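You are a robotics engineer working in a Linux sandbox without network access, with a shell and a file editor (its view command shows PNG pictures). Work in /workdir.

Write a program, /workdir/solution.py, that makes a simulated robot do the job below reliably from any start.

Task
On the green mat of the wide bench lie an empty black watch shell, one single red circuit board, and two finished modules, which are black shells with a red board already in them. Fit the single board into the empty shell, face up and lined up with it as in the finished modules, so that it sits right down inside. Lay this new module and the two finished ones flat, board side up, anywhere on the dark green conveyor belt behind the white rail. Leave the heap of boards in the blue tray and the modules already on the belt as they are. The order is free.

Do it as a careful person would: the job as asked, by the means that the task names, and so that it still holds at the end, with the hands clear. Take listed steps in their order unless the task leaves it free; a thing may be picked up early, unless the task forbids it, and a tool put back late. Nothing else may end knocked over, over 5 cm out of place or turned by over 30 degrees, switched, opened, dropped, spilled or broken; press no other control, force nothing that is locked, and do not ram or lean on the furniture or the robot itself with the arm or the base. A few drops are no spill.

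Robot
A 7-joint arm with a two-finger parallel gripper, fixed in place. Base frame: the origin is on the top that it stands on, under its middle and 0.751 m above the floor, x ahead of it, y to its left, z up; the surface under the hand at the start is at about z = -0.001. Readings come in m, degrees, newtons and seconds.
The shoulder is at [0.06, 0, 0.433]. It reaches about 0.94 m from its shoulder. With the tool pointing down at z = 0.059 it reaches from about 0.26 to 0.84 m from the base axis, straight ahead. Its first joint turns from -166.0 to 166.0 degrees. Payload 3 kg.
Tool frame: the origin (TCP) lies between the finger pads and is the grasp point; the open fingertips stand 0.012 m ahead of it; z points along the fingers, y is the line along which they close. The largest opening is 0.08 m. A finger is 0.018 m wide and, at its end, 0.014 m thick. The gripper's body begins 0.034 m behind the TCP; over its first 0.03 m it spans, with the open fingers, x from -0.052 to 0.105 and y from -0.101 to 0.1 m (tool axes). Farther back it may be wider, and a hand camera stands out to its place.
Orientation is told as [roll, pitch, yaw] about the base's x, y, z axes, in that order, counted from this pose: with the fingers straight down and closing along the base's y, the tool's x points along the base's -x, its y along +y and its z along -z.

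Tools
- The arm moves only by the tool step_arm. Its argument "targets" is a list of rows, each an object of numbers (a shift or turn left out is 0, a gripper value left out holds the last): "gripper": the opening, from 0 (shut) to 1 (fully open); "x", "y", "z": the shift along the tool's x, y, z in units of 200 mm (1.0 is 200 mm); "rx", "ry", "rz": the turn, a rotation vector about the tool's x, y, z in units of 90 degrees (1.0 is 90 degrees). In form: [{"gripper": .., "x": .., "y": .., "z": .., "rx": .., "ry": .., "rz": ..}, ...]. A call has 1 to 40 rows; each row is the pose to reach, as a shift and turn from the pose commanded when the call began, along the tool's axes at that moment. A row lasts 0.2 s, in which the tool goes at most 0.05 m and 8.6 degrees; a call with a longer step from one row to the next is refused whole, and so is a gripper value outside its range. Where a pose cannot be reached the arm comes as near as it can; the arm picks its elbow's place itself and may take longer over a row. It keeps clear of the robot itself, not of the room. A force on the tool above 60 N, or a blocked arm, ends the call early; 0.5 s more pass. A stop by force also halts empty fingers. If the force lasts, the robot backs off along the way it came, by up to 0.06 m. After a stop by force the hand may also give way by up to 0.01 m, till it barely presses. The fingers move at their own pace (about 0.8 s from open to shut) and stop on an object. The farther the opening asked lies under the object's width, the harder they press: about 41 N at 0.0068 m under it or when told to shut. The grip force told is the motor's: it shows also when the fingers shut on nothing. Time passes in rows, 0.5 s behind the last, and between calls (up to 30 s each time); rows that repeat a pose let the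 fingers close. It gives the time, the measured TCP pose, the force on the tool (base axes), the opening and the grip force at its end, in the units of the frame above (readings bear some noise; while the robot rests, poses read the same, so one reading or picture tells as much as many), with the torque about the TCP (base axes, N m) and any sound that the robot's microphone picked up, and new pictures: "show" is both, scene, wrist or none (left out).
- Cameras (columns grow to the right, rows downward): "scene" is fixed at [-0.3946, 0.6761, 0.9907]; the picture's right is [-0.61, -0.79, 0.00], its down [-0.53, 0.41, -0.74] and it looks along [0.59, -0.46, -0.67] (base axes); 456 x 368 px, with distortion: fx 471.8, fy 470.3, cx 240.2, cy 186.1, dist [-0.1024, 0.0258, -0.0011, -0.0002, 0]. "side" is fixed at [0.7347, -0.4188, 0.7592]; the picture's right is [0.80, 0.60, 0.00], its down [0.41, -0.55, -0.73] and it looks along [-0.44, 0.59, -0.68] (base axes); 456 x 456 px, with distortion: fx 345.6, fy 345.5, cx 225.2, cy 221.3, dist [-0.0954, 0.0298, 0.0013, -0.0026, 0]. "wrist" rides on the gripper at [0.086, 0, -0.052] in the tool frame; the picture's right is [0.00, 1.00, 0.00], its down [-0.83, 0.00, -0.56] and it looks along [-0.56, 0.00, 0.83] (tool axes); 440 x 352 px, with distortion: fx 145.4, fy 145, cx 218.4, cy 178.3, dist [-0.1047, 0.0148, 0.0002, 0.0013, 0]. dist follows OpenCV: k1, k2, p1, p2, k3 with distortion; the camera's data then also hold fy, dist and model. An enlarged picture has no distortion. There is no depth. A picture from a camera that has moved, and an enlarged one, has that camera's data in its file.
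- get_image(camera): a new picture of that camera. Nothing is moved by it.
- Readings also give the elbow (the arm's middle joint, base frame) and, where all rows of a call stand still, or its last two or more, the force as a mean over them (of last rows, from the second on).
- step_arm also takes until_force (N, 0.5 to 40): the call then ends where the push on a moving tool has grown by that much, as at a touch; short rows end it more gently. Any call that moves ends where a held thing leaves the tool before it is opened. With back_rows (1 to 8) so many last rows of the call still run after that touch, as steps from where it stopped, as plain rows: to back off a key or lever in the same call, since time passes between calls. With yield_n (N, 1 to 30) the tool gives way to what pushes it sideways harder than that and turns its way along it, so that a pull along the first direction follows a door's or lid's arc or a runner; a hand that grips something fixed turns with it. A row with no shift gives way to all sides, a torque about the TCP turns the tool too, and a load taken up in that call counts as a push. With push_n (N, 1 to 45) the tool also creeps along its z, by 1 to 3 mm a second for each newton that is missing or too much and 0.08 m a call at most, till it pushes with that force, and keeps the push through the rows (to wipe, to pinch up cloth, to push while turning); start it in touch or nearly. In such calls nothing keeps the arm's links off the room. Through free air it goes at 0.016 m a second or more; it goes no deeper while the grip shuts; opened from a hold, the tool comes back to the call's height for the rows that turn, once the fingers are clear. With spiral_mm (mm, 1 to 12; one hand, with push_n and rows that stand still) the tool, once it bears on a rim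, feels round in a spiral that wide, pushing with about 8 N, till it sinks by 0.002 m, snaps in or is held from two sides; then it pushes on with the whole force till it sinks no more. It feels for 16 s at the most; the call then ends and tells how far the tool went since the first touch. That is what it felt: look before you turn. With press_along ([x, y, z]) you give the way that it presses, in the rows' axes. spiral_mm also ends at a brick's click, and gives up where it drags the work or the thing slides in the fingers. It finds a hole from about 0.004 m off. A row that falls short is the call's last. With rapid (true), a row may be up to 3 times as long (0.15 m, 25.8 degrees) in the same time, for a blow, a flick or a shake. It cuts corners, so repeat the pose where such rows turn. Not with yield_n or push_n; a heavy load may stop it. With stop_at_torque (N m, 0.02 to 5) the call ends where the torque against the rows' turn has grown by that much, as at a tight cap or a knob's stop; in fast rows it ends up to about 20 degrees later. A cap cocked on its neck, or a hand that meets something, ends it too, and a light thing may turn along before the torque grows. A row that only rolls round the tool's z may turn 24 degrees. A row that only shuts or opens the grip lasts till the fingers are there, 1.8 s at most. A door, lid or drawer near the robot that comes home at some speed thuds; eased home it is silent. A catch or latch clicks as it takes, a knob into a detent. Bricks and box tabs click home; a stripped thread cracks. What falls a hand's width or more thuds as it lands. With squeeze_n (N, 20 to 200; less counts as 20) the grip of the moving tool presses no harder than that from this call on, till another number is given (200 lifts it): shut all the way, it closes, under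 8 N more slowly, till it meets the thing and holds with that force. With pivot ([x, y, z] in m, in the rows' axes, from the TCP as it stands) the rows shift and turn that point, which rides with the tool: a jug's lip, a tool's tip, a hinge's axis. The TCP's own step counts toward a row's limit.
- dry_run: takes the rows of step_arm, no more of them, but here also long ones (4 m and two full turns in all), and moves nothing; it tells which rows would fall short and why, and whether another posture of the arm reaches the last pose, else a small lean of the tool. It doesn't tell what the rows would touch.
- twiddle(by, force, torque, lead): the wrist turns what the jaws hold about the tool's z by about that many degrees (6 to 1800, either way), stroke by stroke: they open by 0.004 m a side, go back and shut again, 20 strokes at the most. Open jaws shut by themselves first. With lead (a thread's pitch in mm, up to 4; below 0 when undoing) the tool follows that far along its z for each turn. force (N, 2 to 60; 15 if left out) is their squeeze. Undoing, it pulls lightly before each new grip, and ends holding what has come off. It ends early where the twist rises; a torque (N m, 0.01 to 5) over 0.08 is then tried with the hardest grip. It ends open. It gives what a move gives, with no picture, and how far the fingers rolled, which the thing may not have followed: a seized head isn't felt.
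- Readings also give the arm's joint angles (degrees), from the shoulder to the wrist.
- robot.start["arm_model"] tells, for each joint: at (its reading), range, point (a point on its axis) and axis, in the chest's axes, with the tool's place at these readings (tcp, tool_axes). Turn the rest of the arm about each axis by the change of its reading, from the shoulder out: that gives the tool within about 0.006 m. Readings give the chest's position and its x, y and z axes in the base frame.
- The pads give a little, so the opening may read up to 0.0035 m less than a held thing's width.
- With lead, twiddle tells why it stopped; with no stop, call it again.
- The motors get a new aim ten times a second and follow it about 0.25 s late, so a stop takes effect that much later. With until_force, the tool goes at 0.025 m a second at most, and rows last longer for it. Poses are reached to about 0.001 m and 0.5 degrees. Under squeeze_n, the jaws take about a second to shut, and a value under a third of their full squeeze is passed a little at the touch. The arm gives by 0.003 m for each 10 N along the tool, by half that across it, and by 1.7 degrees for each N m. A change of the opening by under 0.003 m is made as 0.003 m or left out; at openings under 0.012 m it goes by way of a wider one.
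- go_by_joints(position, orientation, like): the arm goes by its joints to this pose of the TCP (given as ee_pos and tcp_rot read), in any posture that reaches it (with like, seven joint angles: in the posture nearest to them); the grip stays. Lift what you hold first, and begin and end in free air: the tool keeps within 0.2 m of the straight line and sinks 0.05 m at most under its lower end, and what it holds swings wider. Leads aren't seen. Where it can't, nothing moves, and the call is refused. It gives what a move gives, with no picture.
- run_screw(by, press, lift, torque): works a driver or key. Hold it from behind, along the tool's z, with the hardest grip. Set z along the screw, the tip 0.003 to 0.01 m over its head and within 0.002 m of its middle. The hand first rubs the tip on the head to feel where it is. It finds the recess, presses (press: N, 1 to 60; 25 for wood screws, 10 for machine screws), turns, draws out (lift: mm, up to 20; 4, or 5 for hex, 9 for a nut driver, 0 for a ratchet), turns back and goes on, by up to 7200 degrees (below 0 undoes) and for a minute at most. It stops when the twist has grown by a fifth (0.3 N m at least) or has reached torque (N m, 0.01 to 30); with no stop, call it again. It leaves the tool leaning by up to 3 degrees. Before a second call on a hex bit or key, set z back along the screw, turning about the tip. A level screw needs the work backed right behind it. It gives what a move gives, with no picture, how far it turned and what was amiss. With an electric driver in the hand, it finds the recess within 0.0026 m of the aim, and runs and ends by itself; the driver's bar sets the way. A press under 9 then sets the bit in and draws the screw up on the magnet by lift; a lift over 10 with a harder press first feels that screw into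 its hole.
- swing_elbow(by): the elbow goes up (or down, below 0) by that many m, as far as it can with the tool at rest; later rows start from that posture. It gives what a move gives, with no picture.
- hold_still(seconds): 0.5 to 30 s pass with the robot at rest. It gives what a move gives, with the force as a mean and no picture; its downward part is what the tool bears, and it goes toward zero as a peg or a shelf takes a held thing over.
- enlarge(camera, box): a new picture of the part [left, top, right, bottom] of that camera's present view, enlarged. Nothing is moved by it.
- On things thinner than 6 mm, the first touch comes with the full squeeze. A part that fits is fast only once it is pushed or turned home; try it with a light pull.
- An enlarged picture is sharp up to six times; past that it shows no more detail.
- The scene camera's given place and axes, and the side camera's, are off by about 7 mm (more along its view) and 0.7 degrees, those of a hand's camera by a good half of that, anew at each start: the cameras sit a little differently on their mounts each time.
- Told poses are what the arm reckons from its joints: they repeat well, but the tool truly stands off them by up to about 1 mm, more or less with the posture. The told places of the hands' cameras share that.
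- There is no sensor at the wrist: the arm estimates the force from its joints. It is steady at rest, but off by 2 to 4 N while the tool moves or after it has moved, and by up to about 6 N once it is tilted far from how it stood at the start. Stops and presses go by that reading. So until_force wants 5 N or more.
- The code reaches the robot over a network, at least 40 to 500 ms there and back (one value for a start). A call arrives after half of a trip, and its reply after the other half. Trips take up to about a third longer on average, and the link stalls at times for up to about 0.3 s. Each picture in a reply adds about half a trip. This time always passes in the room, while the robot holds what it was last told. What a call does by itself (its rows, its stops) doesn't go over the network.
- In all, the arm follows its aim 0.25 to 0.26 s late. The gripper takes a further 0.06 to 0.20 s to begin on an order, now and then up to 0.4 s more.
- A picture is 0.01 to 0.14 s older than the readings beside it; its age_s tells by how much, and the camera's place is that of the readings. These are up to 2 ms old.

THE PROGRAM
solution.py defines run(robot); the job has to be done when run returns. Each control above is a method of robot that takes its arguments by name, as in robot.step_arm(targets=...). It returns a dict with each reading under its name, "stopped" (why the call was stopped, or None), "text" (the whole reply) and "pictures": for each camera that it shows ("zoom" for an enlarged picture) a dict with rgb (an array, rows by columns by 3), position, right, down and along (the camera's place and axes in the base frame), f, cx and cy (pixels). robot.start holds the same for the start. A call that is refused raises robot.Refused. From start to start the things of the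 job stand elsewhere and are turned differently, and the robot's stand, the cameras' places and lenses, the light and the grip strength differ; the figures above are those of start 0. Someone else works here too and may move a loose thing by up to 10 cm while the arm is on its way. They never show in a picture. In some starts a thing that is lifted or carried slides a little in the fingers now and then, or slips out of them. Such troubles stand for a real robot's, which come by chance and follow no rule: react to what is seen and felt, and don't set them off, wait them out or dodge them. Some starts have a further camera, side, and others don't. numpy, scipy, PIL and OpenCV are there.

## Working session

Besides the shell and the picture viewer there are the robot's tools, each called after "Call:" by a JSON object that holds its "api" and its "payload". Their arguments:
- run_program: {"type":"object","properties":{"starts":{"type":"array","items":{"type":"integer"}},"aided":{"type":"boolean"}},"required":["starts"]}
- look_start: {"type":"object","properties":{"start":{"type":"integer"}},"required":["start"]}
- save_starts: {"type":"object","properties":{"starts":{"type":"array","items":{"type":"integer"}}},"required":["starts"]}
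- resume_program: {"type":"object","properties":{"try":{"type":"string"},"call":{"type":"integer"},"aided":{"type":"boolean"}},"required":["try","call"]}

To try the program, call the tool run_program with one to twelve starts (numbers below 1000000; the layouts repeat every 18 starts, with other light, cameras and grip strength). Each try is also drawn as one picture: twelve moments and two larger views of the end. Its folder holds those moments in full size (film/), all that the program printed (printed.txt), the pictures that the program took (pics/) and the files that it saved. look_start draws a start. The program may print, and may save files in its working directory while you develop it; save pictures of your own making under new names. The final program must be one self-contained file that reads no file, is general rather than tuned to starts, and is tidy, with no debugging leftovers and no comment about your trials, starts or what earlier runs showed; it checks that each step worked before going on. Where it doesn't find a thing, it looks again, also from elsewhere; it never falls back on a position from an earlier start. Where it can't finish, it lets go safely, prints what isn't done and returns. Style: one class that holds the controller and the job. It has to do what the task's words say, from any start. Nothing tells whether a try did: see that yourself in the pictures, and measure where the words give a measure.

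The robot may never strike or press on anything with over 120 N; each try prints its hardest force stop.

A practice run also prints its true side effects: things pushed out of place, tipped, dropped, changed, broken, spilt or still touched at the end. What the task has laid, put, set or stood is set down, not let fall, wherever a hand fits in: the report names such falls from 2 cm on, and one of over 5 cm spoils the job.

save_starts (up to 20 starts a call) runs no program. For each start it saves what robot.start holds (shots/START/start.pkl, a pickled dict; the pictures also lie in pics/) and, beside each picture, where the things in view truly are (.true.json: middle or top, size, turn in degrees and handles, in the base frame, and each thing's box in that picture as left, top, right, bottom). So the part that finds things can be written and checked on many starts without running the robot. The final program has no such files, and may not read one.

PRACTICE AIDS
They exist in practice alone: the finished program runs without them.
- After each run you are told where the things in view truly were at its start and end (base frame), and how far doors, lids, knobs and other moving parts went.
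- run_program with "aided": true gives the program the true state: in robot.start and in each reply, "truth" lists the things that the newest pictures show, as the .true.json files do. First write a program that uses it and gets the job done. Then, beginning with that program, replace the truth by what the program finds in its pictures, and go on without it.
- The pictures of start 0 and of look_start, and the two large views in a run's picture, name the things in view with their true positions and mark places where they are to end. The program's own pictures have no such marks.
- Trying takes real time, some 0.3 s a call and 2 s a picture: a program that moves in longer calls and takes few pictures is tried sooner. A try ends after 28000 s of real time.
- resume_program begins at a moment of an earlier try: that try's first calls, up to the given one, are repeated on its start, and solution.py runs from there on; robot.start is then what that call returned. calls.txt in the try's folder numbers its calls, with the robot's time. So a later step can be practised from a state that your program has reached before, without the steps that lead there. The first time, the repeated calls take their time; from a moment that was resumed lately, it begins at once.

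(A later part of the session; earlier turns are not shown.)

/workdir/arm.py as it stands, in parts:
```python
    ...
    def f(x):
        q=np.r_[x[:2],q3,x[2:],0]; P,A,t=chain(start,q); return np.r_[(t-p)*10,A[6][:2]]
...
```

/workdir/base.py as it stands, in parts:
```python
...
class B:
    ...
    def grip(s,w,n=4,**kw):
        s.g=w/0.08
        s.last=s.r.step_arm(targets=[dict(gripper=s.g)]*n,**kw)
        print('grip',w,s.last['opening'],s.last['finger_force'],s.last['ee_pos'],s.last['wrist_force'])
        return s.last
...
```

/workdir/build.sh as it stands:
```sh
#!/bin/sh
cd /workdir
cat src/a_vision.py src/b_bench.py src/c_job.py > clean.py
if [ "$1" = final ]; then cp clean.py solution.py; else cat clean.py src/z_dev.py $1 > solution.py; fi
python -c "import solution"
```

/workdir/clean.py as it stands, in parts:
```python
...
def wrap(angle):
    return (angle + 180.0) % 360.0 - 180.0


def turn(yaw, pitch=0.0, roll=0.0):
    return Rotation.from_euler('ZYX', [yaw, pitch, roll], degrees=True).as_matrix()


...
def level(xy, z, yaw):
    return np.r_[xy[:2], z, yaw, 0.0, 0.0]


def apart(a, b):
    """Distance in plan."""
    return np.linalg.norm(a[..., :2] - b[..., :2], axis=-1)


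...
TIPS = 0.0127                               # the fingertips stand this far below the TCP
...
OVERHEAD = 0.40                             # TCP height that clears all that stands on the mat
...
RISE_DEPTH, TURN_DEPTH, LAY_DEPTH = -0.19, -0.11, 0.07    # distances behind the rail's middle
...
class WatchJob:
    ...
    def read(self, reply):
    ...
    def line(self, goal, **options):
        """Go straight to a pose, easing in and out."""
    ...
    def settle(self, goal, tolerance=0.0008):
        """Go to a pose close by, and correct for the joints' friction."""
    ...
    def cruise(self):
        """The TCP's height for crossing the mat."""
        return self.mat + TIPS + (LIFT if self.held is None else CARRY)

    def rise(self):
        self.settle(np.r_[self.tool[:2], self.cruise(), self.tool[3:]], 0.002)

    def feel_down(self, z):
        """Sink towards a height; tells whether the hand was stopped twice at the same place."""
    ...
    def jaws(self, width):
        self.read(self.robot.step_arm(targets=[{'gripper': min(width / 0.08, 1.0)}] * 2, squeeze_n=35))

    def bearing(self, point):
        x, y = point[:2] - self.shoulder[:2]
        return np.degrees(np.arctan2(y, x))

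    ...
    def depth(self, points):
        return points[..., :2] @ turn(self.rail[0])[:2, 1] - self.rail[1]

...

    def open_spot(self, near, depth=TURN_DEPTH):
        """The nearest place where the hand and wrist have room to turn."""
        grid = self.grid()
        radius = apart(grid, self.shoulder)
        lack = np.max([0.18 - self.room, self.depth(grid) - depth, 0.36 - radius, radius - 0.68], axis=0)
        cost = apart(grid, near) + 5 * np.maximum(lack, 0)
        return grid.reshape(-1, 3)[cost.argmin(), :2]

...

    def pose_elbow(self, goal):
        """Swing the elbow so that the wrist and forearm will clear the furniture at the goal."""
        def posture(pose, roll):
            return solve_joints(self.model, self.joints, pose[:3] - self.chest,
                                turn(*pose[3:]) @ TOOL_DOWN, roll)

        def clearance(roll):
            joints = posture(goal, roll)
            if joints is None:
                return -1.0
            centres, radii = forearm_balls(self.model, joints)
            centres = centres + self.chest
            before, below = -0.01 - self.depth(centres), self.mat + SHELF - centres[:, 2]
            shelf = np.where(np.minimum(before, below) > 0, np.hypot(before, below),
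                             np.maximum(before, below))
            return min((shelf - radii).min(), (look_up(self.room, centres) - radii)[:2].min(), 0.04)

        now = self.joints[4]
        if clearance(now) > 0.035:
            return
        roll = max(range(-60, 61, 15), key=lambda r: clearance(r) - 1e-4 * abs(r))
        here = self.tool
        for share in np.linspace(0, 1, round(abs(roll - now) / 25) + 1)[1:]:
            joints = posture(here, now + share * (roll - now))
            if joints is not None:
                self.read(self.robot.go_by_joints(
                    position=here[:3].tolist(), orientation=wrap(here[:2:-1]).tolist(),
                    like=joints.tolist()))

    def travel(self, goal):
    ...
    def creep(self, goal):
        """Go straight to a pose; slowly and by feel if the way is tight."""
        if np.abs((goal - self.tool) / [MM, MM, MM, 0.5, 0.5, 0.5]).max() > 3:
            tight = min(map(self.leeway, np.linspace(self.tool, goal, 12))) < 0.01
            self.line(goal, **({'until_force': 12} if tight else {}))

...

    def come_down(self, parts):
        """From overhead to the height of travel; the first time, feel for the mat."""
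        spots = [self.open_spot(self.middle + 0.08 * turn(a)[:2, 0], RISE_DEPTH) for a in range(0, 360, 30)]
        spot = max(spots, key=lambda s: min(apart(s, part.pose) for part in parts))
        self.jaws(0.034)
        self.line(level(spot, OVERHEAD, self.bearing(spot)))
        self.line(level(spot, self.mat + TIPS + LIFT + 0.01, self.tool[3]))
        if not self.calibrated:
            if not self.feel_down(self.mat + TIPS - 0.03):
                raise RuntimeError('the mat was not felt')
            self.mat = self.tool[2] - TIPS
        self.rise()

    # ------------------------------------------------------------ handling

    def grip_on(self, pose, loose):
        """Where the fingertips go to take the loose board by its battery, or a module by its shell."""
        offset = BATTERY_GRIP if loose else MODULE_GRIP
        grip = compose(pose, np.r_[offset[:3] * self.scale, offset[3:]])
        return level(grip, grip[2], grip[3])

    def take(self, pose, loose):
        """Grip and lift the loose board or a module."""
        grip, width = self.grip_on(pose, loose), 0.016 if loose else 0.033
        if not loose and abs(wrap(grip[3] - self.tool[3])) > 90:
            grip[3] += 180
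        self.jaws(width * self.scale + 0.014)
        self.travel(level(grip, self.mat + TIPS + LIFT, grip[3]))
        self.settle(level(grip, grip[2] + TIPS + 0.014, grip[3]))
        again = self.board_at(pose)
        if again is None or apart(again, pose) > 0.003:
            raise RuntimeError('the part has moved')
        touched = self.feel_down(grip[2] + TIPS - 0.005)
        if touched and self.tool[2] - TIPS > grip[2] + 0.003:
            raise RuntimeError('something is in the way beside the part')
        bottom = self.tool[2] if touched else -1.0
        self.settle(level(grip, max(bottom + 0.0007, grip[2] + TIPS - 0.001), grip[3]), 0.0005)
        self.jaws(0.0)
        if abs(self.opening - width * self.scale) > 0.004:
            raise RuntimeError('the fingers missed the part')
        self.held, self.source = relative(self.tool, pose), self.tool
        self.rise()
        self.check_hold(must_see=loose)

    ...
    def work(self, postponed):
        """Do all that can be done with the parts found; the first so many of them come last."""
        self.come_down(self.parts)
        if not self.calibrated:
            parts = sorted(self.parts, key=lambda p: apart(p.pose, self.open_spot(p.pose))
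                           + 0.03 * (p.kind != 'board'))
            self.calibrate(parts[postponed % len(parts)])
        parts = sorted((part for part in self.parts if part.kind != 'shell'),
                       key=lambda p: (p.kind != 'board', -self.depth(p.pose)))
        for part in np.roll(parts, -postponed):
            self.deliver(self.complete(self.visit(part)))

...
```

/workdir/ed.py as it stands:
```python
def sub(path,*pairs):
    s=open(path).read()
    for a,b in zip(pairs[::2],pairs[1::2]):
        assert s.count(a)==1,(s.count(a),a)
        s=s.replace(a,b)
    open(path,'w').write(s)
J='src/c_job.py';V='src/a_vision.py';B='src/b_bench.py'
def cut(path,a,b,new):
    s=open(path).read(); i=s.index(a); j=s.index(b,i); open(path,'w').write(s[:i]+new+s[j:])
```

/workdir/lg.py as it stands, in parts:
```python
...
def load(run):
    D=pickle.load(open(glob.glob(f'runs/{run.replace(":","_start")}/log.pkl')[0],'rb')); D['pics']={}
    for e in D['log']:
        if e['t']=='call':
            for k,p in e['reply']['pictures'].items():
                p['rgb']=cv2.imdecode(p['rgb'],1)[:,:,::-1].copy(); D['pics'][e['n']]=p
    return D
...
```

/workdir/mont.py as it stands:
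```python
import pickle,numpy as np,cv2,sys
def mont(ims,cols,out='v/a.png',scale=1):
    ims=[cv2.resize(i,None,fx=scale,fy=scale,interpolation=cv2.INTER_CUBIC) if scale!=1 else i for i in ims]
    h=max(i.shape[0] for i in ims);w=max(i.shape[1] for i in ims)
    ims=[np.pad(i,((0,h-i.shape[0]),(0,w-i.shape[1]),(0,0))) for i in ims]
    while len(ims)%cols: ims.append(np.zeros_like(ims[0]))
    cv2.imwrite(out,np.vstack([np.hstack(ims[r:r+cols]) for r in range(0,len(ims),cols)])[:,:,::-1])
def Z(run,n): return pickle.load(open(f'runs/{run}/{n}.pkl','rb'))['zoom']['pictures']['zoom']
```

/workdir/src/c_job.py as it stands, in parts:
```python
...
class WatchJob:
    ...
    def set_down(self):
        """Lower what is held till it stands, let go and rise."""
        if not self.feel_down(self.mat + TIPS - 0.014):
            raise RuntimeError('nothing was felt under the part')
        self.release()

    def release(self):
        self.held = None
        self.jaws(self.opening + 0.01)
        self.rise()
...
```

```bash
cd /workdir && python - <<'E'
from ed import *
sub(J,'''    def open_spot(self, near, depth=TURN_DEPTH):
        """The nearest place where the hand and wrist have room to turn."""
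        grid = self.grid()
        radius = apart(grid, self.shoulder)
        lack = np.max([0.18 - self.room, self.depth(grid) - depth, 0.36 - radius, radius - 0.68], axis=0)
''','''    def open_spot(self, near, depth=TURN_DEPTH, avoid=()):
        """The nearest place where the hand and wrist have room to turn, clear of some parts."""
        grid = self.grid()
        radius = apart(grid, self.shoulder)
        lack = np.max([0.18 - self.room, self.depth(grid) - depth, 0.36 - radius, radius - 0.68,
                       *(3 * (0.08 - apart(grid, part.pose)) for part in avoid)], axis=0)
''')
cut(J,'    def come_down(self','    # ------------------------------------------------------------ handling','''    def come_down(self):
        """From overhead to the height of travel, starting with the elbow upright."""
        spot = self.open_spot(self.middle, RISE_DEPTH)
        above = level(spot, OVERHEAD, self.bearing(spot))
        self.line(above)
        self.take_posture(above, np.r_[above[3], self.joints[1:] * [1, 0, 1, 0, 1, 0]])
        self.line(level(spot, self.cruise() + 0.01, self.tool[3]))

    def feel_mat(self):
        """Find the mat's height by touching it between the parts."""
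        self.jaws(0.0)
        self.creep(level(self.open_spot(self.middle, avoid=self.parts), *self.tool[2:4]))
        if not self.feel_down(self.mat + TIPS - 0.03):
            raise RuntimeError('the mat was not felt')
        self.mat = self.tool[2] - TIPS
        self.rise()

''')
sub(J,'''            if joints is not None:
                self.read(self.robot.go_by_joints(
                    position=here[:3].tolist(), orientation=wrap(here[:2:-1]).tolist(),
                    like=joints.tolist()))
''','''            if joints is not None:
                self.take_posture(here, joints)
''','''    def pose_elbow(self, goal):''','''    def take_posture(self, pose, joints):
        self.read(self.robot.go_by_joints(
            position=pose[:3].tolist(), orientation=wrap(pose[:2:-1]).tolist(), like=joints.tolist()))

    def pose_elbow(self, goal):''',
'''        self.come_down(self.parts)
        if not self.calibrated:
''','''        self.come_down()
        if not self.calibrated:
            self.feel_mat()
        self.jaws(0.034)
        if not self.calibrated:
''',
'''        touched = self.feel_down(grip[2] + TIPS - 0.005)
        if touched and self.tool[2] - TIPS > grip[2] + 0.003:
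            raise RuntimeError('something is in the way beside the part')
        bottom = self.tool[2] if touched else -1.0
        self.settle(level(grip, max(bottom + 0.0007, grip[2] + TIPS - 0.001), grip[3]), 0.0005)
''','''        if not self.feel_down(grip[2] + TIPS - 0.008) or self.tool[2] - TIPS < grip[2] - 0.004:
            self.calibrated = False
            raise RuntimeError('the ground beside the part is lower than expected')
        if self.tool[2] - TIPS > grip[2] + 0.003:
            raise RuntimeError('something is in the way beside the part')
        height = max(self.tool[2] + 0.0007, grip[2] + TIPS - 0.001)
        self.settle(level(grip, height, grip[3]), 0.0005)
''')
E
cat > t_take.py <<'E'
from lg import *
import clean as S
for pat in sys.argv[1:]:
  for d in sorted(glob.glob(f'runs/{pat}_start*/log.pkl')):
    L=pickle.load(open(d,'rb'))['log']; out=[]
    for e in L:
        if e['t']=='fn' and e['name']=='grip_on' and e['ctx'][-1]=='take': g=e['out']; loose=e['args'][1]
        if e['t']=='fn' and e['name']=='feel_down' and e['ctx'][-1]=='take':
            out.append('%s%.1f%s'%('L' if loose else 'M',(e['state']['tool'][2]-S.TIPS-g[2])*1000,'' if e['out'] is True else '!'))
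    print(d.split('/')[1],*out)
E
./build.sh; python t_take.py 009 010 013
```

```text
Traceback (most recent call last):
  File "/workdir/t_take.py", line 9, in <module>
    out.append('%s%.1f%s'%('L' if loose else 'M',(e['state']['tool'][2]-S.TIPS-g[2])*1000,'' if e['out'] is True else '!'))
                                  ^^^^^
NameError: name 'loose' is not defined
```

```bash
cd /workdir && cat > t_take.py <<'E'
from lg import *
import clean as S
for pat in sys.argv[1:]:
  for d in sorted(glob.glob(f'runs/{pat}_start*/log.pkl')):
    L=pickle.load(open(d,'rb'))['log']; out=[]
    for e in L:
        if e['t']=='fn' and e['name']=='feel_down' and e['ctx'][-1]=='take':
            out.append('%.1f(%.1f)%s'%((e['state']['tool'][2]-e['args'][0]-0.005)*1000,(e['state']['tool'][2]-S.TIPS-e['state']['mat'])*1000,'' if e['out'] is True else '!'))
    print(d.split('/')[1],*out)
E
python t_take.py 009 010 013
```

```text
009_start0 -1.4(0.2) 1.2(0.3) 1.3(0.3) 1.3(0.5) 1.3(0.2)
009_start1 -1.4(-0.3) 1.5(0.0) 1.2(-0.2) 1.5(0.0) 1.5(-0.2) 1.3(0.1)
009_start12 -1.6(0.0) 1.0(-0.1) 0.9(-0.4) 0.8(-0.2) -2.3(-4.4)
009_start2 -1.2(0.2) -1.4(0.0) 0.3(-0.3) 0.7(-0.1) 0.4(-0.2)
009_start3 -1.8(-0.1) -2.0(-0.1) 0.3(-0.1) 0.7(-0.1) 1.1(0.0) 1.0(0.1) 1.0(0.0)
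009_start5 -2.1(-0.2) 0.6(-0.2) 0.9(0.0) 1.0(-0.2) -3.3(-4.3) -3.3(-4.2) -2.7(-4.2)
010_start10 -2.2(0.3) -0.3(0.2) 0.5(0.3) 0.5(0.3)
010_start11 -2.6(-0.4) -0.3(-0.1) 0.1(-0.2) -0.5(-0.3) -0.5(-0.4)
010_start13 -2.4(0.4) 0.7(0.0) 0.0(0.0) 0.2(0.5)
010_start14 -2.3(-0.2) -0.2(-0.2) 0.2(-0.1) 0.1(-0.1)
010_start15 -2.3(-0.1) -2.0(-0.1) 0.6(0.4) 0.6(0.2) 0.3(-0.5) 0.7(-0.2)
010_start16 -2.3(0.0) 0.5(0.0) 0.1(-0.2) -0.1(0.1)
010_start17 -2.6(-0.2) -0.1(-0.1) -0.8(-0.3) 4.2(4.4) 4.1(4.2) 3.5(3.7) 3.6(3.8) 3.9(3.9) 3.4(3.6) -0.3(-0.2)
010_start4 -5.3(-3.3)! -5.5(-3.9)! -4.4(-4.9) -4.0(-4.7) -4.5(-2.4)! -5.3(-3.1)! -5.4(-3.4)! -5.2(-3.3)! -5.5(-3.7)! -5.3(-3.1)! -4.5(-2.5)! -4.8(-2.9)!
010_start6 -2.3(-0.2) -0.4(-0.1) -0.2(-0.1) -0.1(-0.3)
010_start7 -2.4(0.1) 0.3(0.4) -0.1(0.2) 0.9(0.4) 0.6(0.2)
010_start8 -3.0(-0.3) 7.9(7.5) 0.4(0.1) -0.3(0.1) -0.2(0.0)
010_start9
013_start11 -2.1(0.1) -2.6(0.0) -0.2(0.1) 0.3(0.0)
013_start17 -1.8(0.0) 0.3(0.0)
013_start4 -5.5(-3.6)! -5.7(-3.7)! -4.0(-4.5)!
013_start9 -2.1(0.0) -0.0(0.3)
```

```bash
cd /workdir && python - <<'E'
from ed import *
sub(J,'''        if not self.feel_down(grip[2] + TIPS - 0.008) or self.tool[2] - TIPS < grip[2] - 0.004:
            self.calibrated = False
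            raise RuntimeError('the ground beside the part is lower than expected')
        if self.tool[2] - TIPS > grip[2] + 0.003:
''','''        self.feel_down(self.mat + TIPS - 0.014)
        ground = self.tool[2] - TIPS
        if ground < self.mat - (0.002 if self.depth(grip) < -0.05 else 0.01):
            self.calibrated = False
            raise RuntimeError('the ground beside the part is lower than expected')
        if ground > grip[2] + 0.003:
''')
E
./build.sh; python -m pyflakes clean.py
```

```text
python3.13: No module named pyflakes
```

Call:
{"api": "run_program", "payload": {"starts": [4,17,11,9,20,21,23,24], "aided": true}}

```text
start 4: the program ran to its end; ended at 398 s after 305 calls; force stops 0; side effects: none; picture: runs/014_start4/film.png
truly, at the start (base frame, m): wet-glued red circuit board middle [0.432, 0.206, 0.003], turned -39.0 degrees; work shell top [0.364, 0.382, 0.003], turned 65.0 degrees; black watch shell middle [0.364, 0.382, 0.003], turned 65.0 degrees; green conveyor belt middle [0.624, 0.548, -0.04], turned -39.0 degrees; wet-glued watch module middle [0.288, 0.291, 0.003], turned -53.0 degrees; cured watch module middle [0.305, 0.003, 0.003], turned -27.0 degrees; light blue tray middle [0.434, 0.548, 0.422], turned -51.0 degrees; small light blue tray middle [0.445, 0.564, 0.429], turned -49.0 degrees; heaped red circuit board middle [0.165, 0.527, 0.079], turned -76.0 degrees; black watch module middle [0.53, 0.455, 0.405], turned 42.0 degrees; heaped red circuit board middle [0.21, 0.537, 0.068], turned 1.0 degrees; heaped red circuit board middle [0.136, 0.494, 0.09], turned 93.0 degrees; red circuit board middle [0.526, 0.465, 0.428], turned 165.0 degrees; fitted red circuit board middle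 [0.534, 0.468, 0.416], turned 42.0 degrees; heaped red circuit board middle [0.173, 0.573, 0.077], turned -107.0 degrees; heaped red circuit board middle [0.156, 0.512, 0.075], turned 71.0 degrees
truly, at the end (base frame, m): wet-glued red circuit board middle [0.561, 0.455, 0.002], turned 51.0 degrees; work shell top [0.559, 0.44, -0.001], turned 52.0 degrees; black watch shell middle [0.559, 0.44, -0.001], turned 52.0 degrees; green conveyor belt middle [0.624, 0.548, -0.04], turned -39.0 degrees; wet-glued watch module middle [0.516, 0.499, -0.001], turned -129.0 degrees; cured watch module middle [0.449, 0.528, -0.001], turned 51.0 degrees; black watch module middle [0.553, 0.425, 0.409], turned -46.0 degrees; black watch module middle [0.53, 0.455, 0.405], turned 42.0 degrees; red circuit board middle [0.526, 0.465, 0.428], turned 165.0 degrees; fitted red circuit board middle [0.567, 0.422, 0.409], turned -46.0 degrees; fitted red circuit board middle [0.534, 0.468, 0.416], turned 42.0 degrees; fitted red circuit board middle [0.602, 0.366, 0.407], turned -51.0 degrees; black watch module middle [0.599, 0.381, 0.405], turned -51.0 degrees; red circuit board middle [0.569, 0.422, 0.432], turned 111.0 degrees; light blue tray middle [0.434, 0.548, 0.422], turned -51.0 degrees; black watch module middle [0.576, 0.45, 0.412], turned -43.0 degrees
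truly, parts that move: slide table of the press slides from 0 (shut) to 75 (open) mm: 0 at the start, 0 to 0 on the way, 0 at the end; ram of the press slides from 0 (shut) to 41 (open) mm: 0 at the start, 0 to 0 on the way, 0 at the end; press lever turns from 0 (shut) to 88 (open) degrees: -0 at the start, -0 to -0 on the way, -0 at the end
Looking again: a part slipped out of the fingers.
Looking again: a part slipped out of the fingers.
Looking again: a part slipped out of the fingers.
Looking again: a part slipped out of the fingers.
wall 470 cpu 34

start 17: the program ran to its end; ended at 500 s after 331 calls; force stops 0; side effects: none; picture: runs/014_start17/film.png
truly, at the start (base frame, m): wet-glued red circuit board middle [0.455, 0.261, 0.001], turned -93.0 degrees; work shell top [0.575, 0.417, 0.001], turned 1.0 degrees; black watch shell middle [0.575, 0.417, 0.002], turned 1.0 degrees; green conveyor belt middle [0.845, 0.301, -0.042], turned -93.0 degrees; wet-glued watch module middle [0.442, 0.429, 0.002], turned -107.0 degrees; cured watch module middle [0.216, 0.249, 0.002], turned -81.0 degrees; bonded red circuit board middle [0.225, 0.237, 0.004], turned -81.0 degrees; wet-glued red circuit board middle [0.445, 0.414, 0.004], turned -107.0 degrees; heaped red circuit board middle [0.341, 0.652, 0.064], turned -111.0 degrees; heaped red circuit board middle [0.326, 0.657, 0.049], turned -102.0 degrees; heaped red circuit board middle [0.345, 0.676, 0.075], turned -42.0 degrees; heaped red circuit board middle [0.344, 0.667, 0.075], turned -34.0 degrees; heaped red circuit board middle [0.316, 0.681, 0.069], turned -79.0 degrees; heaped red circuit board middle [0.418, 0.644, 0.082], turned -36.0 degrees; heaped red circuit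 board middle [0.323, 0.675, 0.047], turned -157.0 degrees; heaped red circuit board middle [0.416, 0.659, 0.086], turned 69.0 degrees
truly, at the end (base frame, m): wet-glued red circuit board middle [0.728, 0.317, 0.0], turned -5.0 degrees; work shell top [0.715, 0.311, -0.003], turned -5.0 degrees; black watch shell middle [0.715, 0.311, -0.002], turned -5.0 degrees; green conveyor belt middle [0.845, 0.301, -0.042], turned -93.0 degrees; wet-glued watch module middle [0.726, 0.234, -0.002], turned 175.0 degrees; cured watch module middle [0.216, 0.249, 0.002], turned -81.0 degrees; bonded red circuit board middle [0.225, 0.237, 0.004], turned -81.0 degrees; slide table of the press middle [0.22, 0.048, 0.02], slid to 0.0 (shut 0.0, open 0.075); press lever middle [0.267, 0.009, 0.259], turned to -0.0 degrees (shut 0.0, open 88.0); heaped red circuit board middle [0.341, 0.652, 0.064], turned -111.0 degrees; heaped red circuit board middle [0.326, 0.657, 0.049], turned -102.0 degrees; heaped red circuit board middle [0.345, 0.676, 0.075], turned -42.0 degrees; heaped red circuit board middle [0.344, 0.667, 0.075], turned -34.0 degrees; heaped red circuit board middle [0.323, 0.675, 0.047], turned -157.0 degrees; heaped red circuit board middle [0.316, 0.681, 0.069], turned -79.0 degrees; heaped red circuit board middle [0.351, 0.676, 0.051], turned 21.0 degrees
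truly, parts that move: press lever turns from 0 (shut) to 88 (open) degrees: -0 at the start, -0 to -0 on the way, -0 at the end; slide table of the press slides from 0 (shut) to 75 (open) mm: 0 at the start, 0 to 0 on the way, 0 at the end; ram of the press slides from 0 (shut) to 41 (open) mm: 0 at the start, 0 to 0 on the way, 0 at the end
Looking again: a pose is out of reach.
Looking again: a pose is out of reach.
Looking again: a pose is out of reach.
Looking again: a pose is out of reach.
Looking again: a pose is out of reach.
Looking again: a pose is out of reach.
Looking again: a pose is out of reach.
Looking again: a pose is out of reach.
Not done: 2 of 3 modules are laid on the belt, and 1 parts were last seen off it.
wall 443 cpu 32

start 11: the program ran to its end; ended at 540 s after 333 calls; force stops 1, the hardest at 60 N; side effects: far module/cap is still touched; work shell is still touched; picture: runs/014_start11/film.png
truly, at the start (base frame, m): wet-glued red circuit board middle [0.53, -0.055, 0.0], turned -131.0 degrees; work shell top [0.74, 0.014, -0.001], turned 95.0 degrees; black watch shell middle [0.74, 0.014, 0.0], turned 95.0 degrees; green conveyor belt middle [0.862, -0.264, -0.044], turned -131.0 degrees; wet-glued watch module middle [0.622, 0.085, 0.0], turned -145.0 degrees; cured watch module middle [0.334, 0.081, 0.0], turned -119.0 degrees; black hard case middle [0.547, -0.456, 0.402], turned -166.0 degrees; lid of the hard case middle [0.548, -0.456, 0.414], turned to -0.0 degrees (shut 0.0, open 150.0); black phone middle [0.631, -0.371, 0.402], turned 45.0 degrees; black door fob middle [0.545, -0.466, 0.42], turned -156.0 degrees; press lever middle [0.227, -0.139, 0.257], turned to -0.0 degrees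 (shut 0.0, open 88.0); black watch module middle [0.69, -0.304, 0.402], turned -53.0 degrees; fitted red circuit board middle [0.682, -0.233, 0.404], turned -144.0 degrees; fitted red circuit board middle [0.683, -0.286, 0.422], turned -113.0 degrees; black watch module middle [0.695, -0.325, 0.419], turned 49.0 degrees; black watch module middle [0.696, -0.276, 0.42], turned -113.0 degrees
truly, at the end (base frame, m): wet-glued red circuit board middle [0.344, 0.073, 0.021], turned -30.0 degrees; work shell top [0.329, 0.073, 0.018], turned -30.0 degrees; black watch shell middle [0.329, 0.073, 0.018], turned -30.0 degrees; green conveyor belt middle [0.862, -0.264, -0.044], turned -131.0 degrees; wet-glued watch module middle [0.622, 0.085, 0.0], turned -145.0 degrees; cured watch module middle [0.334, 0.08, 0.0], turned -120.0 degrees; bonded red circuit board middle [0.334, 0.065, 0.002], turned -120.0 degrees; slide table of the press middle [0.213, -0.079, 0.018], slid to 0.0 (shut 0.0, open 0.075); ram of the press middle [0.223, -0.088, 0.151], slid to 0.0 (shut 0.0, open 0.041); wet-glued red circuit board middle [0.616, 0.071, 0.002], turned -145.0 degrees; press lever middle [0.227, -0.139, 0.257], turned to -0.0 degrees (shut 0.0, open 88.0); heaped red circuit board middle [0.68, 0.322, 0.063], turned -149.0 degrees; heaped red circuit board middle [0.672, 0.336, 0.047], turned -140.0 degrees
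truly, parts that move: lid of the hard case turns from 0 (shut) to 150 (open) degrees: -0 at the start, -0 to -0 on the way, -0 at the end; press lever turns from 0 (shut) to 88 (open) degrees: -0 at the start, -0 to -0 on the way, -0 at the end; ram of the press slides from 0 (shut) to 41 (open) mm: 0 at the start, 0 to 0 on the way, 0 at the end; slide table of the press slides from 0 (shut) to 75 (open) mm: 0 at the start, 0 to 0 on the way, 0 at the end; probe clamp of the tester turns from 0 (shut) to 105 (open) degrees: 95.1 at the start, 95.1 to 95.1 on the way, 95.1 at the end
Looking again: a part slipped out of the fingers.
Looking again: a move was stopped.
Looking again: the part has moved.
Looking again: the part has moved.
Looking again: the part has moved.
Looking again: the part has moved.
Looking again: the part has moved.
Looking again: the part has moved.
Not done: 0 of 3 modules are laid on the belt, and 2 parts were last seen off it.
wall 750 cpu 37

start 9: the program ran to its end; ended at 233 s after 172 calls; force stops 0; side effects: none; picture: runs/014_start9/film.png
truly, at the start (base frame, m): wet-glued red circuit board middle [0.311, -0.396, -0.003], turned 179.0 degrees; work shell top [0.469, -0.512, -0.003], turned 163.0 degrees; black watch shell middle [0.469, -0.512, -0.003], turned 163.0 degrees; green conveyor belt middle [0.365, -0.785, -0.046], turned 179.0 degrees; wet-glued watch module middle [0.478, -0.378, -0.003], turned 165.0 degrees; cured watch module middle [0.29, -0.158, -0.003], turned -169.0 degrees; heaped red circuit board middle [0.697, -0.269, 0.06], turned 161.0 degrees; heaped red circuit board middle [0.702, -0.254, 0.044], turned 170.0 degrees; heaped red circuit board middle [0.721, -0.272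, 0.071], turned -130.0 degrees; heaped red circuit board middle [0.726, -0.243, 0.065], turned -167.0 degrees; heaped red circuit board middle [0.712, -0.271, 0.07], turned -122.0 degrees; heaped red circuit board middle [0.72, -0.25, 0.042], turned 115.0 degrees; heaped red circuit board middle [0.692, -0.346, 0.077], turned -124.0 degrees; heaped red circuit board middle [0.721, -0.308, 0.071], turned 86.0 degrees; heaped red circuit board middle [0.707, -0.344, 0.081], turned -19.0 degrees; heaped red circuit board middle [0.713, -0.332, 0.062], turned 93.0 degrees
truly, at the end (base frame, m): wet-glued red circuit board middle [0.366, -0.661, -0.005], turned 87.0 degrees; work shell top [0.373, -0.674, -0.007], turned 86.0 degrees; black watch shell middle [0.373, -0.674, -0.007], turned 86.0 degrees; green conveyor belt middle [0.365, -0.785, -0.046], turned 179.0 degrees; wet-glued watch module middle [0.298, -0.672, -0.007], turned 87.0 degrees; cured watch module middle [0.229, -0.65, -0.007], turned -93.0 degrees; black watch module middle [0.347, -0.644, 0.403], turned 171.0 degrees; fitted red circuit board middle [0.334, -0.65, 0.403], turned 171.0 degrees; fitted red circuit board middle [0.272, -0.627, 0.401], turned 166.0 degrees; black watch module middle [0.284, -0.638, 0.399], turned 166.0 degrees; red circuit board middle [0.393, -0.66, 0.422], turned 22.0 degrees; red circuit board middle [0.333, -0.652, 0.426], turned -32.0 degrees; black watch module middle [0.344, -0.678, 0.406], turned 174.0 degrees; fitted red circuit board middle [0.329, -0.673, 0.404], turned 174.0 degrees; black watch module middle [0.352, -0.681, 0.419], turned -139.0 degrees; fitted red circuit board middle [0.307, -0.67, 0.419], turned -8.0 degrees
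truly, parts that move: press lever turns from 0 (shut) to 88 (open) degrees: -0 at the start, -0 to -0 on the way, -0 at the end; slide table of the press slides from 0 (shut) to 75 (open) mm: 0 at the start, 0 to 0 on the way, 0 at the end; ram of the press slides from 0 (shut) to 41 (open) mm: 0 at the start, 0 to 0 on the way, 0 at the end
wall 253 cpu 23

start 20: the program ran to its end; ended at 240 s after 172 calls; force stops 0; side effects: none; picture: runs/014_start20/film.png
truly, at the start (base frame, m): wet-glued red circuit board middle [0.524, -0.045, 0.002], turned -136.0 degrees; work shell top [0.728, 0.005, 0.002], turned -110.0 degrees; black watch shell middle [0.728, 0.005, 0.002], turned -110.0 degrees; green conveyor belt middle [0.838, -0.279, -0.041], turned -136.0 degrees; wet-glued watch module middle [0.627, 0.087, 0.002], turned -150.0 degrees; cured watch module middle [0.339, 0.106, 0.002], turned -124.0 degrees; press lever middle [0.215, -0.105, 0.259], turned to -0.0 degrees (shut 0.0, open 88.0); black hard case middle [0.509, -0.446, 0.404], turned -171.0 degrees; black phone middle [0.6, -0.368, 0.404], turned -140.0 degrees; ram of the press middle [0.215, -0.053, 0.154], slid to 0.0 (shut 0.0, open 0.041); fitted red circuit board middle [0.578, -0.332, 0.0], turned 92.0 degrees; lid of the hard case middle [0.509, -0.446, 0.416], turned to -0.0 degrees (shut 0.0, open 150.0); black watch module middle [0.586, -0.345, -0.002], turned 92.0 degrees; black door fob middle [0.506, -0.456, 0.422], turned -161.0 degrees; fitted red circuit board middle [0.661, -0.235, 0.406], turned -148.0 degrees; black watch module middle [0.664, -0.306, 0.404], turned -57.0 degrees
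truly, at the end (base frame, m): wet-glued red circuit board middle [0.765, -0.187, 0.0], turned 134.0 degrees; work shell top [0.78, -0.191, -0.002], turned 135.0 degrees; black watch shell middle [0.78, -0.191, -0.002], turned 135.0 degrees; green conveyor belt middle [0.838, -0.279, -0.041], turned -136.0 degrees; wet-glued watch module middle [0.727, -0.243, -0.002], turned 134.0 degrees; cured watch module middle [0.673, -0.295, -0.002], turned 134.0 degrees; black watch module middle [0.726, -0.193, 0.408], turned -143.0 degrees; fitted red circuit board middle [0.721, -0.207, 0.408], turned -143.0 degrees; black watch module middle [0.759, -0.175, 0.404], turned -55.0 degrees; red circuit board middle [0.769, -0.171, 0.427], turned 67.0 degrees; fitted red circuit board middle [0.661, -0.235, 0.406], turned -148.0 degrees; black watch module middle [0.677, -0.234, 0.404], turned -148.0 degrees; fitted red circuit board middle [0.771, -0.18, 0.415], turned -55.0 degrees; red circuit board middle [0.721, -0.209, 0.431], turned 14.0 degrees; black watch module middle [0.748, -0.219, 0.411], turned -141.0 degrees; fitted red circuit board middle [0.734, -0.226, 0.409], turned -141.0 degrees
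truly, parts that move: press lever turns from 0 (shut) to 88 (open) degrees: -0 at the start, -0 to -0 on the way, -0 at the end; ram of the press slides from 0 (shut) to 41 (open) mm: 0 at the start, 0 to 0 on the way, 0 at the end; lid of the hard case turns from 0 (shut) to 150 (open) degrees: -0 at the start, -0 to -0 on the way, -0 at the end; slide table of the press slides from 0 (shut) to 75 (open) mm: 0 at the start, 0 to 0 on the way, 0 at the end
wall 263 cpu 23

start 21: the program ran to its end; ended at 302 s after 178 calls; force stops 0; side effects: none; picture: runs/014_start21/film.png
truly, at the start (base frame, m): wet-glued red circuit board middle [0.509, -0.117, -0.005], turned -140.0 degrees; work shell top [0.706, -0.101, -0.005], turned 54.0 degrees; black watch shell middle [0.706, -0.101, -0.004], turned 54.0 degrees; green conveyor belt middle [0.806, -0.373, -0.048], turned -140.0 degrees; wet-glued watch module middle [0.622, 0.008, -0.004], turned -154.0 degrees; cured watch module middle [0.336, 0.048, -0.004], turned -128.0 degrees; press lever middle [0.197, -0.154, 0.253], turned to -0.0 degrees (shut 0.0, open 88.0); fitted red circuit board middle [0.633, -0.315, 0.399], turned -152.0 degrees; ram of the press middle [0.201, -0.102, 0.147], slid to 0.0 (shut 0.0, open 0.041); black watch module middle [0.649, -0.316, 0.398], turned -152.0 degrees; black phone middle [0.562, -0.444, 0.398], turned -144.0 degrees; black watch module middle [0.63, -0.387, 0.398], turned -61.0 degrees; fitted red circuit board middle [0.626, -0.367, 0.418], turned -122.0 degrees; black watch module middle [0.64, -0.36, 0.416], turned -122.0 degrees; black watch module middle [0.643, -0.372, 0.407], turned -109.0 degrees; fitted red circuit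 board middle [0.662, -0.347, 0.404], turned 178.0 degrees
truly, at the end (base frame, m): wet-glued red circuit board middle [0.751, -0.264, -0.006], turned -49.0 degrees; work shell top [0.736, -0.259, -0.009], turned -48.0 degrees; black watch shell middle [0.736, -0.259, -0.008], turned -48.0 degrees; green conveyor belt middle [0.806, -0.373, -0.048], turned -140.0 degrees; wet-glued watch module middle [0.693, -0.323, -0.008], turned 131.0 degrees; cured watch module middle [0.636, -0.372, -0.008], turned 131.0 degrees; black watch module middle [0.701, -0.279, 0.401], turned -147.0 degrees; fitted red circuit board middle [0.695, -0.292, 0.402], turned -147.0 degrees; black watch module middle [0.735, -0.262, 0.398], turned -59.0 degrees; fitted red circuit board middle [0.633, -0.315, 0.399], turned -152.0 degrees; red circuit board middle [0.745, -0.26, 0.42], turned 63.0 degrees; black watch module middle [0.649, -0.316, 0.398], turned -152.0 degrees; red circuit board middle [0.694, -0.294, 0.425], turned 10.0 degrees; fitted red circuit board middle [0.746, -0.268, 0.408], turned -59.0 degrees; black watch module middle [0.72, -0.306, 0.405], turned -145.0 degrees; black watch module middle [0.728, -0.303, 0.418], turned -98.0 degrees
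truly, parts that move: press lever turns from 0 (shut) to 88 (open) degrees: -0 at the start, -0 to -0 on the way, -0 at the end; ram of the press slides from 0 (shut) to 41 (open) mm: 0 at the start, 0 to 0 on the way, 0 at the end; slide table of the press slides from 0 (shut) to 75 (open) mm: 0 at the start, 0 to 0 on the way, 0 at the end
wall 310 cpu 24

start 23: the program ran to its end; ended at 272 s after 209 calls; force stops 0; side effects: none; picture: runs/014_start23/film.png
truly, at the start (base frame, m): wet-glued red circuit board middle [0.524, -0.047, 0.002], turned -136.0 degrees; work shell top [0.753, -0.037, 0.002], turned 60.0 degrees; black watch shell middle [0.753, -0.037, 0.002], turned 60.0 degrees; green conveyor belt middle [0.837, -0.283, -0.041], turned -136.0 degrees; wet-glued watch module middle [0.629, 0.085, 0.002], turned -150.0 degrees; cured watch module middle [0.341, 0.106, 0.002], turned -124.0 degrees; press lever middle [0.215, -0.104, 0.26], turned to -0.0 degrees (shut 0.0, open 88.0); fitted red circuit board middle [0.66, -0.237, 0.406], turned -149.0 degrees; black watch module middle [0.676, -0.236, 0.404], turned -149.0 degrees; ram of the press middle [0.215, -0.052, 0.154], slid to 0.0 (shut 0.0, open 0.041); fitted red circuit board middle [0.657, -0.289, 0.424], turned -118.0 degrees; black phone middle [0.598, -0.37, 0.405], turned -140.0 degrees; black watch module middle [0.663, -0.309, 0.404], turned -58.0 degrees; black watch module middle [0.67, -0.281, 0.422], turned -118.0 degrees; fitted red circuit board middle [0.692, -0.266, 0.411], turned -178.0 degrees; black watch module middle [0.674, -0.293, 0.413], turned -105.0 degrees
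truly, at the end (base frame, m): wet-glued red circuit board middle [0.751, -0.21, 0.001], turned -47.0 degrees; work shell top [0.737, -0.206, -0.002], turned -46.0 degrees; black watch shell middle [0.737, -0.206, -0.002], turned -46.0 degrees; green conveyor belt middle [0.837, -0.283, -0.041], turned -136.0 degrees; wet-glued watch module middle [0.698, -0.267, -0.002], turned 133.0 degrees; cured watch module middle [0.804, -0.168, -0.002], turned 133.0 degrees; fitted red circuit board middle [0.66, -0.237, 0.406], turned -149.0 degrees; black watch module middle [0.726, -0.196, 0.408], turned -144.0 degrees; fitted red circuit board middle [0.721, -0.21, 0.408], turned -144.0 degrees; black watch module middle [0.676, -0.236, 0.404], turned -149.0 degrees; black watch module middle [0.759, -0.177, 0.404], turned -55.0 degrees; red circuit board middle [0.769, -0.174, 0.427], turned 67.0 degrees; red circuit board middle [0.721, -0.212, 0.431], turned 13.0 degrees; fitted red circuit board middle [0.771, -0.183, 0.415], turned -55.0 degrees; fitted red circuit board middle [0.692, -0.266, 0.411], turned -178.0 degrees; black watch module middle [0.747, -0.222, 0.411], turned -141.0 degrees
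truly, parts that move: press lever turns from 0 (shut) to 88 (open) degrees: -0 at the start, -0 to -0 on the way, -0 at the end; ram of the press slides from 0 (shut) to 41 (open) mm: 0 at the start, 0 to 0 on the way, 0 at the end; slide table of the press slides from 0 (shut) to 75 (open) mm: 0 at the start, 0 to 0 on the way, 0 at the end
Looking again: a part slipped out of the fingers.
wall 296 cpu 31

start 24: the program ran to its end; ended at 355 s after 260 calls; force stops 0; side effects: none; picture: runs/014_start24/film.png
truly, at the start (base frame, m): wet-glued red circuit board middle [0.413, 0.34, 0.003], turned -88.0 degrees; work shell top [0.524, 0.515, 0.003], turned -52.0 degrees; black watch shell middle [0.524, 0.515, 0.004], turned -52.0 degrees; green conveyor belt middle [0.797, 0.415, -0.04], turned -88.0 degrees; wet-glued watch module middle [0.385, 0.505, 0.004], turned -102.0 degrees; cured watch module middle [0.176, 0.305, 0.004], turned -76.0 degrees; press lever middle [0.249, 0.071, 0.261], turned to -0.0 degrees (shut 0.0, open 88.0); ram of the press middle [0.21, 0.106, 0.155], slid to 0.0 (shut 0.0, open 0.041); black hard case middle [0.699, 0.059, 0.406], turned -123.0 degrees; black phone middle [0.702, 0.178, 0.406], turned -92.0 degrees; lid of the hard case middle [0.699, 0.059, 0.418], turned to -0.0 degrees (shut 0.0, open 150.0); black door fob middle [0.704, 0.05, 0.424], turned -113.0 degrees; fitted red circuit board middle [0.661, 0.187, 0.002], turned 140.0 degrees; black watch module middle [0.676, 0.184, 0.0], turned 140.0 degrees; fitted red circuit board middle [0.645, 0.314, 0.408], turned -101.0 degrees; black watch module middle [0.7, 0.267, 0.406], turned -10.0 degrees
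truly, at the end (base frame, m): wet-glued red circuit board middle [0.668, 0.41, 0.002], turned -180.0 degrees; work shell top [0.682, 0.417, -0.001], turned -180.0 degrees; black watch shell middle [0.682, 0.417, 0.0], turned -180.0 degrees; green conveyor belt middle [0.797, 0.415, -0.04], turned -88.0 degrees; wet-glued watch module middle [0.683, 0.268, 0.0], turned -179.0 degrees; cured watch module middle [0.683, 0.344, 0.0], turned -180.0 degrees; black watch module middle [0.658, 0.39, 0.41], turned -96.0 degrees; fitted red circuit board middle [0.665, 0.377, 0.41], turned -96.0 degrees; fitted red circuit board middle [0.645, 0.314, 0.408], turned -101.0 degrees; black watch module middle [0.666, 0.427, 0.406], turned -7.0 degrees; black watch module middle [0.655, 0.326, 0.406], turned -101.0 degrees; red circuit board middle [0.671, 0.436, 0.429], turned 115.0 degrees; red circuit board middle [0.667, 0.375, 0.433], turned 62.0 degrees; fitted red circuit board middle [0.678, 0.432, 0.416], turned -7.0 degrees; fitted red circuit board middle [0.688, 0.373, 0.411], turned -93.0 degrees; black watch module middle [0.694, 0.396, 0.426], turned -46.0 degrees
truly, parts that move: press lever turns from 0 (shut) to 88 (open) degrees: -0 at the start, -0 to -0 on the way, -0 at the end; ram of the press slides from 0 (shut) to 41 (open) mm: 0 at the start, 0 to 0 on the way, 0 at the end; lid of the hard case turns from 0 (shut) to 150 (open) degrees: -0 at the start, -0 to -0 on the way, -0 at the end; slide table of the press slides from 0 (shut) to 75 (open) mm: 0 at the start, 0 to 0 on the way, 0 at the end; probe clamp of the tester turns from 0 (shut) to 105 (open) degrees: 93.2 at the start, 93.2 to 93.2 on the way, 93.2 at the end
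Looking again: a part slipped out of the fingers.
Looking again: a part slipped out of the fingers.
Looking again: a part slipped out of the fingers.
wall 364 cpu 28
```

```bash
cd /workdir && python tr.py 014:11 014:17 | cut -c1-150
```

```text
== 014:11
33 cal [0.4 -3.2 4.2|-0.0 0.2 -0.2] 0.998
46 find_shell/travel 20 stopped in row 13: the held thing left the tool; t
106 press/rise 2 stopped in row 2: the force on the tool passed its
106 a move was stopped 91:fS0.50 97:sB0.46 97:fB0.88 97:fB0.88
143 the part has moved 136:fS0.91 143:sB0.23 143:fB0.38 143:fB0.36
182 the part has moved 175:fS0.93 182:sB0.23 182:fB0.37 182:fB0.41
219 the part has moved 212:fS0.93 219:sB0.16 219:fB0.19 219:fB0.14
256 the part has moved 249:fS0.96 256:sB0.16 256:fB0.15 256:fB0.18
292 the part has moved 285:fS0.94 292:sB0.24 292:fB0.35 292:fB0.38
330 the part has moved 323:fS0.93 330:sB0.24 330:fB0.39 330:fB0.33
clear (0.054, 'shelf', 96)
== 014:17
32 cal [-0.7 3.4 1.2|-0.1 0.1 0.0] 1.000
149 a pose is out of reach 143:fB0.81 143:sS0.84 143:fS0.96 143:fS0.97
175 a pose is out of reach 169:fB0.82 169:sS0.84 169:fS0.99 169:fS0.99
201 a pose is out of reach 195:fB0.83 195:sS0.86 195:fS0.99 195:fS0.99
227 a pose is out of reach 221:fB0.78 221:sS0.84 221:fS0.99 221:fS0.99
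252 a pose is out of reach 246:fB0.83 246:sS0.85 246:fS0.99 246:fS0.99
278 a pose is out of reach 272:fB0.88 272:sS0.85 272:fS0.94 272:fS0.95
304 a pose is out of reach 298:fB0.85 298:sS0.84 298:fS0.99 298:fS0.94
330 a pose is out of reach 324:fB0.76 324:sS0.84 324:fS0.94 324:fS0.98
clear (0.03, 'shelf', 101)
```

```bash
cd /workdir && python lg.py 014:11 84 112 | cut -c1-190; python lg.py 014:17 137 149 | cut -c1-170
```

```text
84 t128 step insert/feel_down {'until_force': 6} [736.1 46.7 11.9|103.4 1.8 0.3] o15.8 F [0 1 0] q357 [ 16 -29 -82]  stopped in row 7: the force on the tool changed by as much as was asked; 
85 t129 step insert/feel_down {'until_force': 6} [736.4 46.6 12.0|103.4 1.4 0.3] o15.8 F [0 2 0] q357 [ 16 -28 -83]  stopped in row 3: the force on the tool changed by as much as was asked; 
   86 board_at  -> [741.4 14.0 1.3|95.6 0.4 0.3] 
87 t130 step release/jaws  [735.8 46.2 12.0|103.4 1.4 0.4] o25.6 F [ 0  2 -1] q357 [ 16 -29 -83]   
88 t131 step release/rise  [735.5 46.3 34.0|103.4 1.4 0.3] o25.6 F [ 0  1 -1] q357 [ 17 -28 -83]   
90 t133 step visit/travel  [737.5 46.7 33.6|95.6 -0.1 0.2] o25.6 F [ 0  0 -1] q357 [ 16 -25 -77]   
   91 shell_under  -> [740.8 13.9 4.0|95.6 0.1 -0.0] 
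   91 measure  -> module [740.4 14.1 0.9|95.5 0.4 0.4] 
92 t135 step press/jaws  [737.5 46.4 33.5|95.6 -0.1 0.2] o0.0 F [ 0  1 -1] q357 [ 16 -25 -78]   
94 t136 step press/travel  [700.0 20.7 34.1|95.7 -0.2 -0.3] o0.0 F [ 0  1 -1] q357 [ 16 -27 -77]   
95 t140 step press/travel  [699.9 15.6 33.7|5.5 -0.1 -0.2] o0.0 F [-1 -1  0] q357 [ 0  0 -4]   
96 t141 step press/travel  [759.9 15.5 33.3|5.4 0.1 -0.2] o0.0 F [-1  1 -1] q357 [ 0  0 -4]   
   97 board_at  -> [740.5 13.5 0.9|95.2 0.7 0.5] 
98 t142 step complete/press  [740.2 13.9 34.5|5.4 0.0 0.2] o0.0 F [-1  0 -1] q357 [ 0  0 -4]   
99 t143 step complete/press  [741.4 14.3 20.7|5.4 0.1 0.2] o0.0 F [0 1 0] q357 [ 0  0 -4]   
100 t144 step complete/press  [740.4 14.0 20.4|5.4 -0.1 -0.2] o0.0 F [0 0 0] q357 [ 0  0 -4]   
101 t146 step press/feel_down {'until_force': 6} [740.7 14.2 15.6|5.4 -0.1 -0.2] o0.0 F [-1 -1  1] q357 [ 0  0 -4]  stopped in row 4: the force on the tool changed by as much as was asked; t
102 t147 step press/feel_down {'until_force': 6} [741.0 14.4 15.6|5.4 -0.1 -0.2] o0.0 F [0 0 0] q357 [ 0  0 -4]  stopped in row 4: the force on the tool changed by as much as was asked; th 
103 t149 step complete/press {'push_n': 22} [742.7 14.5 15.2|5.4 -0.4 -0.3] o0.0 F [-7 -1 21] q357 [ 0  0 -4]   
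104 t152 step complete/press {'push_n': 33} [744.0 14.2 15.1|5.4 -0.7 0.0] o0.0 F [-8 -1 34] q357 [ 0  0 -4]   
105 t154 step complete/press {'push_n': 45} [744.2 14.3 14.1|5.4 -0.7 -0.5] o0.0 F [-6 -1 44] q357 [ 0  0 -4]   
106 t155 step press/rise  [742.9 14.9 14.4|5.3 -0.3 -0.4] o0.0 F [-2  0  2] q357 [ 0  0 -4]  stopped in row 2: the force on the tool passed its limit at 60 N (the readi 
   106 complete  -> raised a move was stopped 
   106 work  -> raised a move was stopped 
107 t161 step release/jaws  [743.2 14.2 14.5|5.4 -0.3 -0.4] o5.9 F [-1  0  0] q357 [ 0  0 -4]   
108 t162 step release/rise  [743.4 14.6 33.8|5.4 -0.3 -0.4] o5.9 F [ 0  0 -1] q357 [ 0  0 -4]   
109 t163 step overhead/travel  [699.6 15.4 34.3|5.4 0.0 0.0] o5.9 F [1 0 0] q357 [ 0  0 -4]   
110 t165 step overhead/travel  [556.5 32.7 33.1|5.4 -0.2 -0.1] o5.9 F [1 0 0] q357 [ 0  0 -1]   
111 t167 step survey/overhead  [556.8 32.4 399.9|3.9 0.2 0.1] o5.9 F [-1  0 -1] q357 [0 0 0]   
112 t168 step survey/overhead  [571.2 20.1 399.7|2.0 -0.1 -0.1] o5.9 F [0 0 0] q357 [-1  0  0]   
137 t223 step visit/travel  [248.4 316.6 35.2|99.9 0.3 0.2] o41.8 F [ 0 -2  0] q357 [ -6 -28 -18]   
138 t225 go_b pose_elbow/take_posture  [248.2 316.8 34.9|99.9 0.3 0.4] o41.8 F [ 1 -1 -1] q357 [ -2  -9 -33]   
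139 t226 go_b pose_elbow/take_posture  [248.8 316.6 34.8|99.9 0.3 0.4] o41.8 F [ 0 -1  0] q357 [  3  13 -51]   
140 t228 go_b pose_elbow/take_posture  [249.0 316.4 34.8|99.9 0.3 0.4] o41.8 F [0 0 0] q357 [  6  30 -66]   
141 t230 go_b pose_elbow/take_posture  [248.2 316.4 35.4|99.9 0.3 0.3] o41.8 F [ 0 -2  0] q357 [  8  57 -89]   
142 t231 step visit/travel  [206.9 276.3 34.9|99.9 0.2 -0.2] o41.8 F [ 0 -1  1] q357 [ 25  54 -87]   
   143 shell_under  -> [215.4 249.1 4.6|-81.1 0.3 -0.0] 
   143 measure  -> module [215.3 248.6 1.0|278.7 0.8 0.7] 
144 t233 step take/jaws  [206.8 276.2 35.2|99.9 -0.3 0.0] o46.6 F [ 0 -2  2] q357 [ 26  53 -87]   
145 t234 step take/travel  [213.1 251.0 35.0|99.4 0.2 -0.1] o46.6 F [ 2 -1  0] q357 [ 27  49 -86]   
146 t235 step deliver/take  [213.6 249.7 33.9|99.4 0.2 -0.1] o46.6 F [ 2 -1  1] q357 [ 27  48 -86]   
147 t236 step deliver/take  [213.7 249.7 34.0|99.4 0.2 -0.1] o46.6 F [ 2 -1  1] q357 [ 27  48 -86]   
148 t237 step deliver/take  [213.7 249.7 34.0|99.4 0.2 -0.1] o46.6 F [ 2 -1  1] q357 [ 27  48 -86]   
149 t238 step deliver/take  [213.7 249.7 34.0|99.4 0.2 -0.1] o46.6 F [ 2 -1  1] q357 [ 27  48 -86]   
   149 deliver  -> raised a pose is out of reach 
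   149 work  -> raised a pose is out of reach 
```

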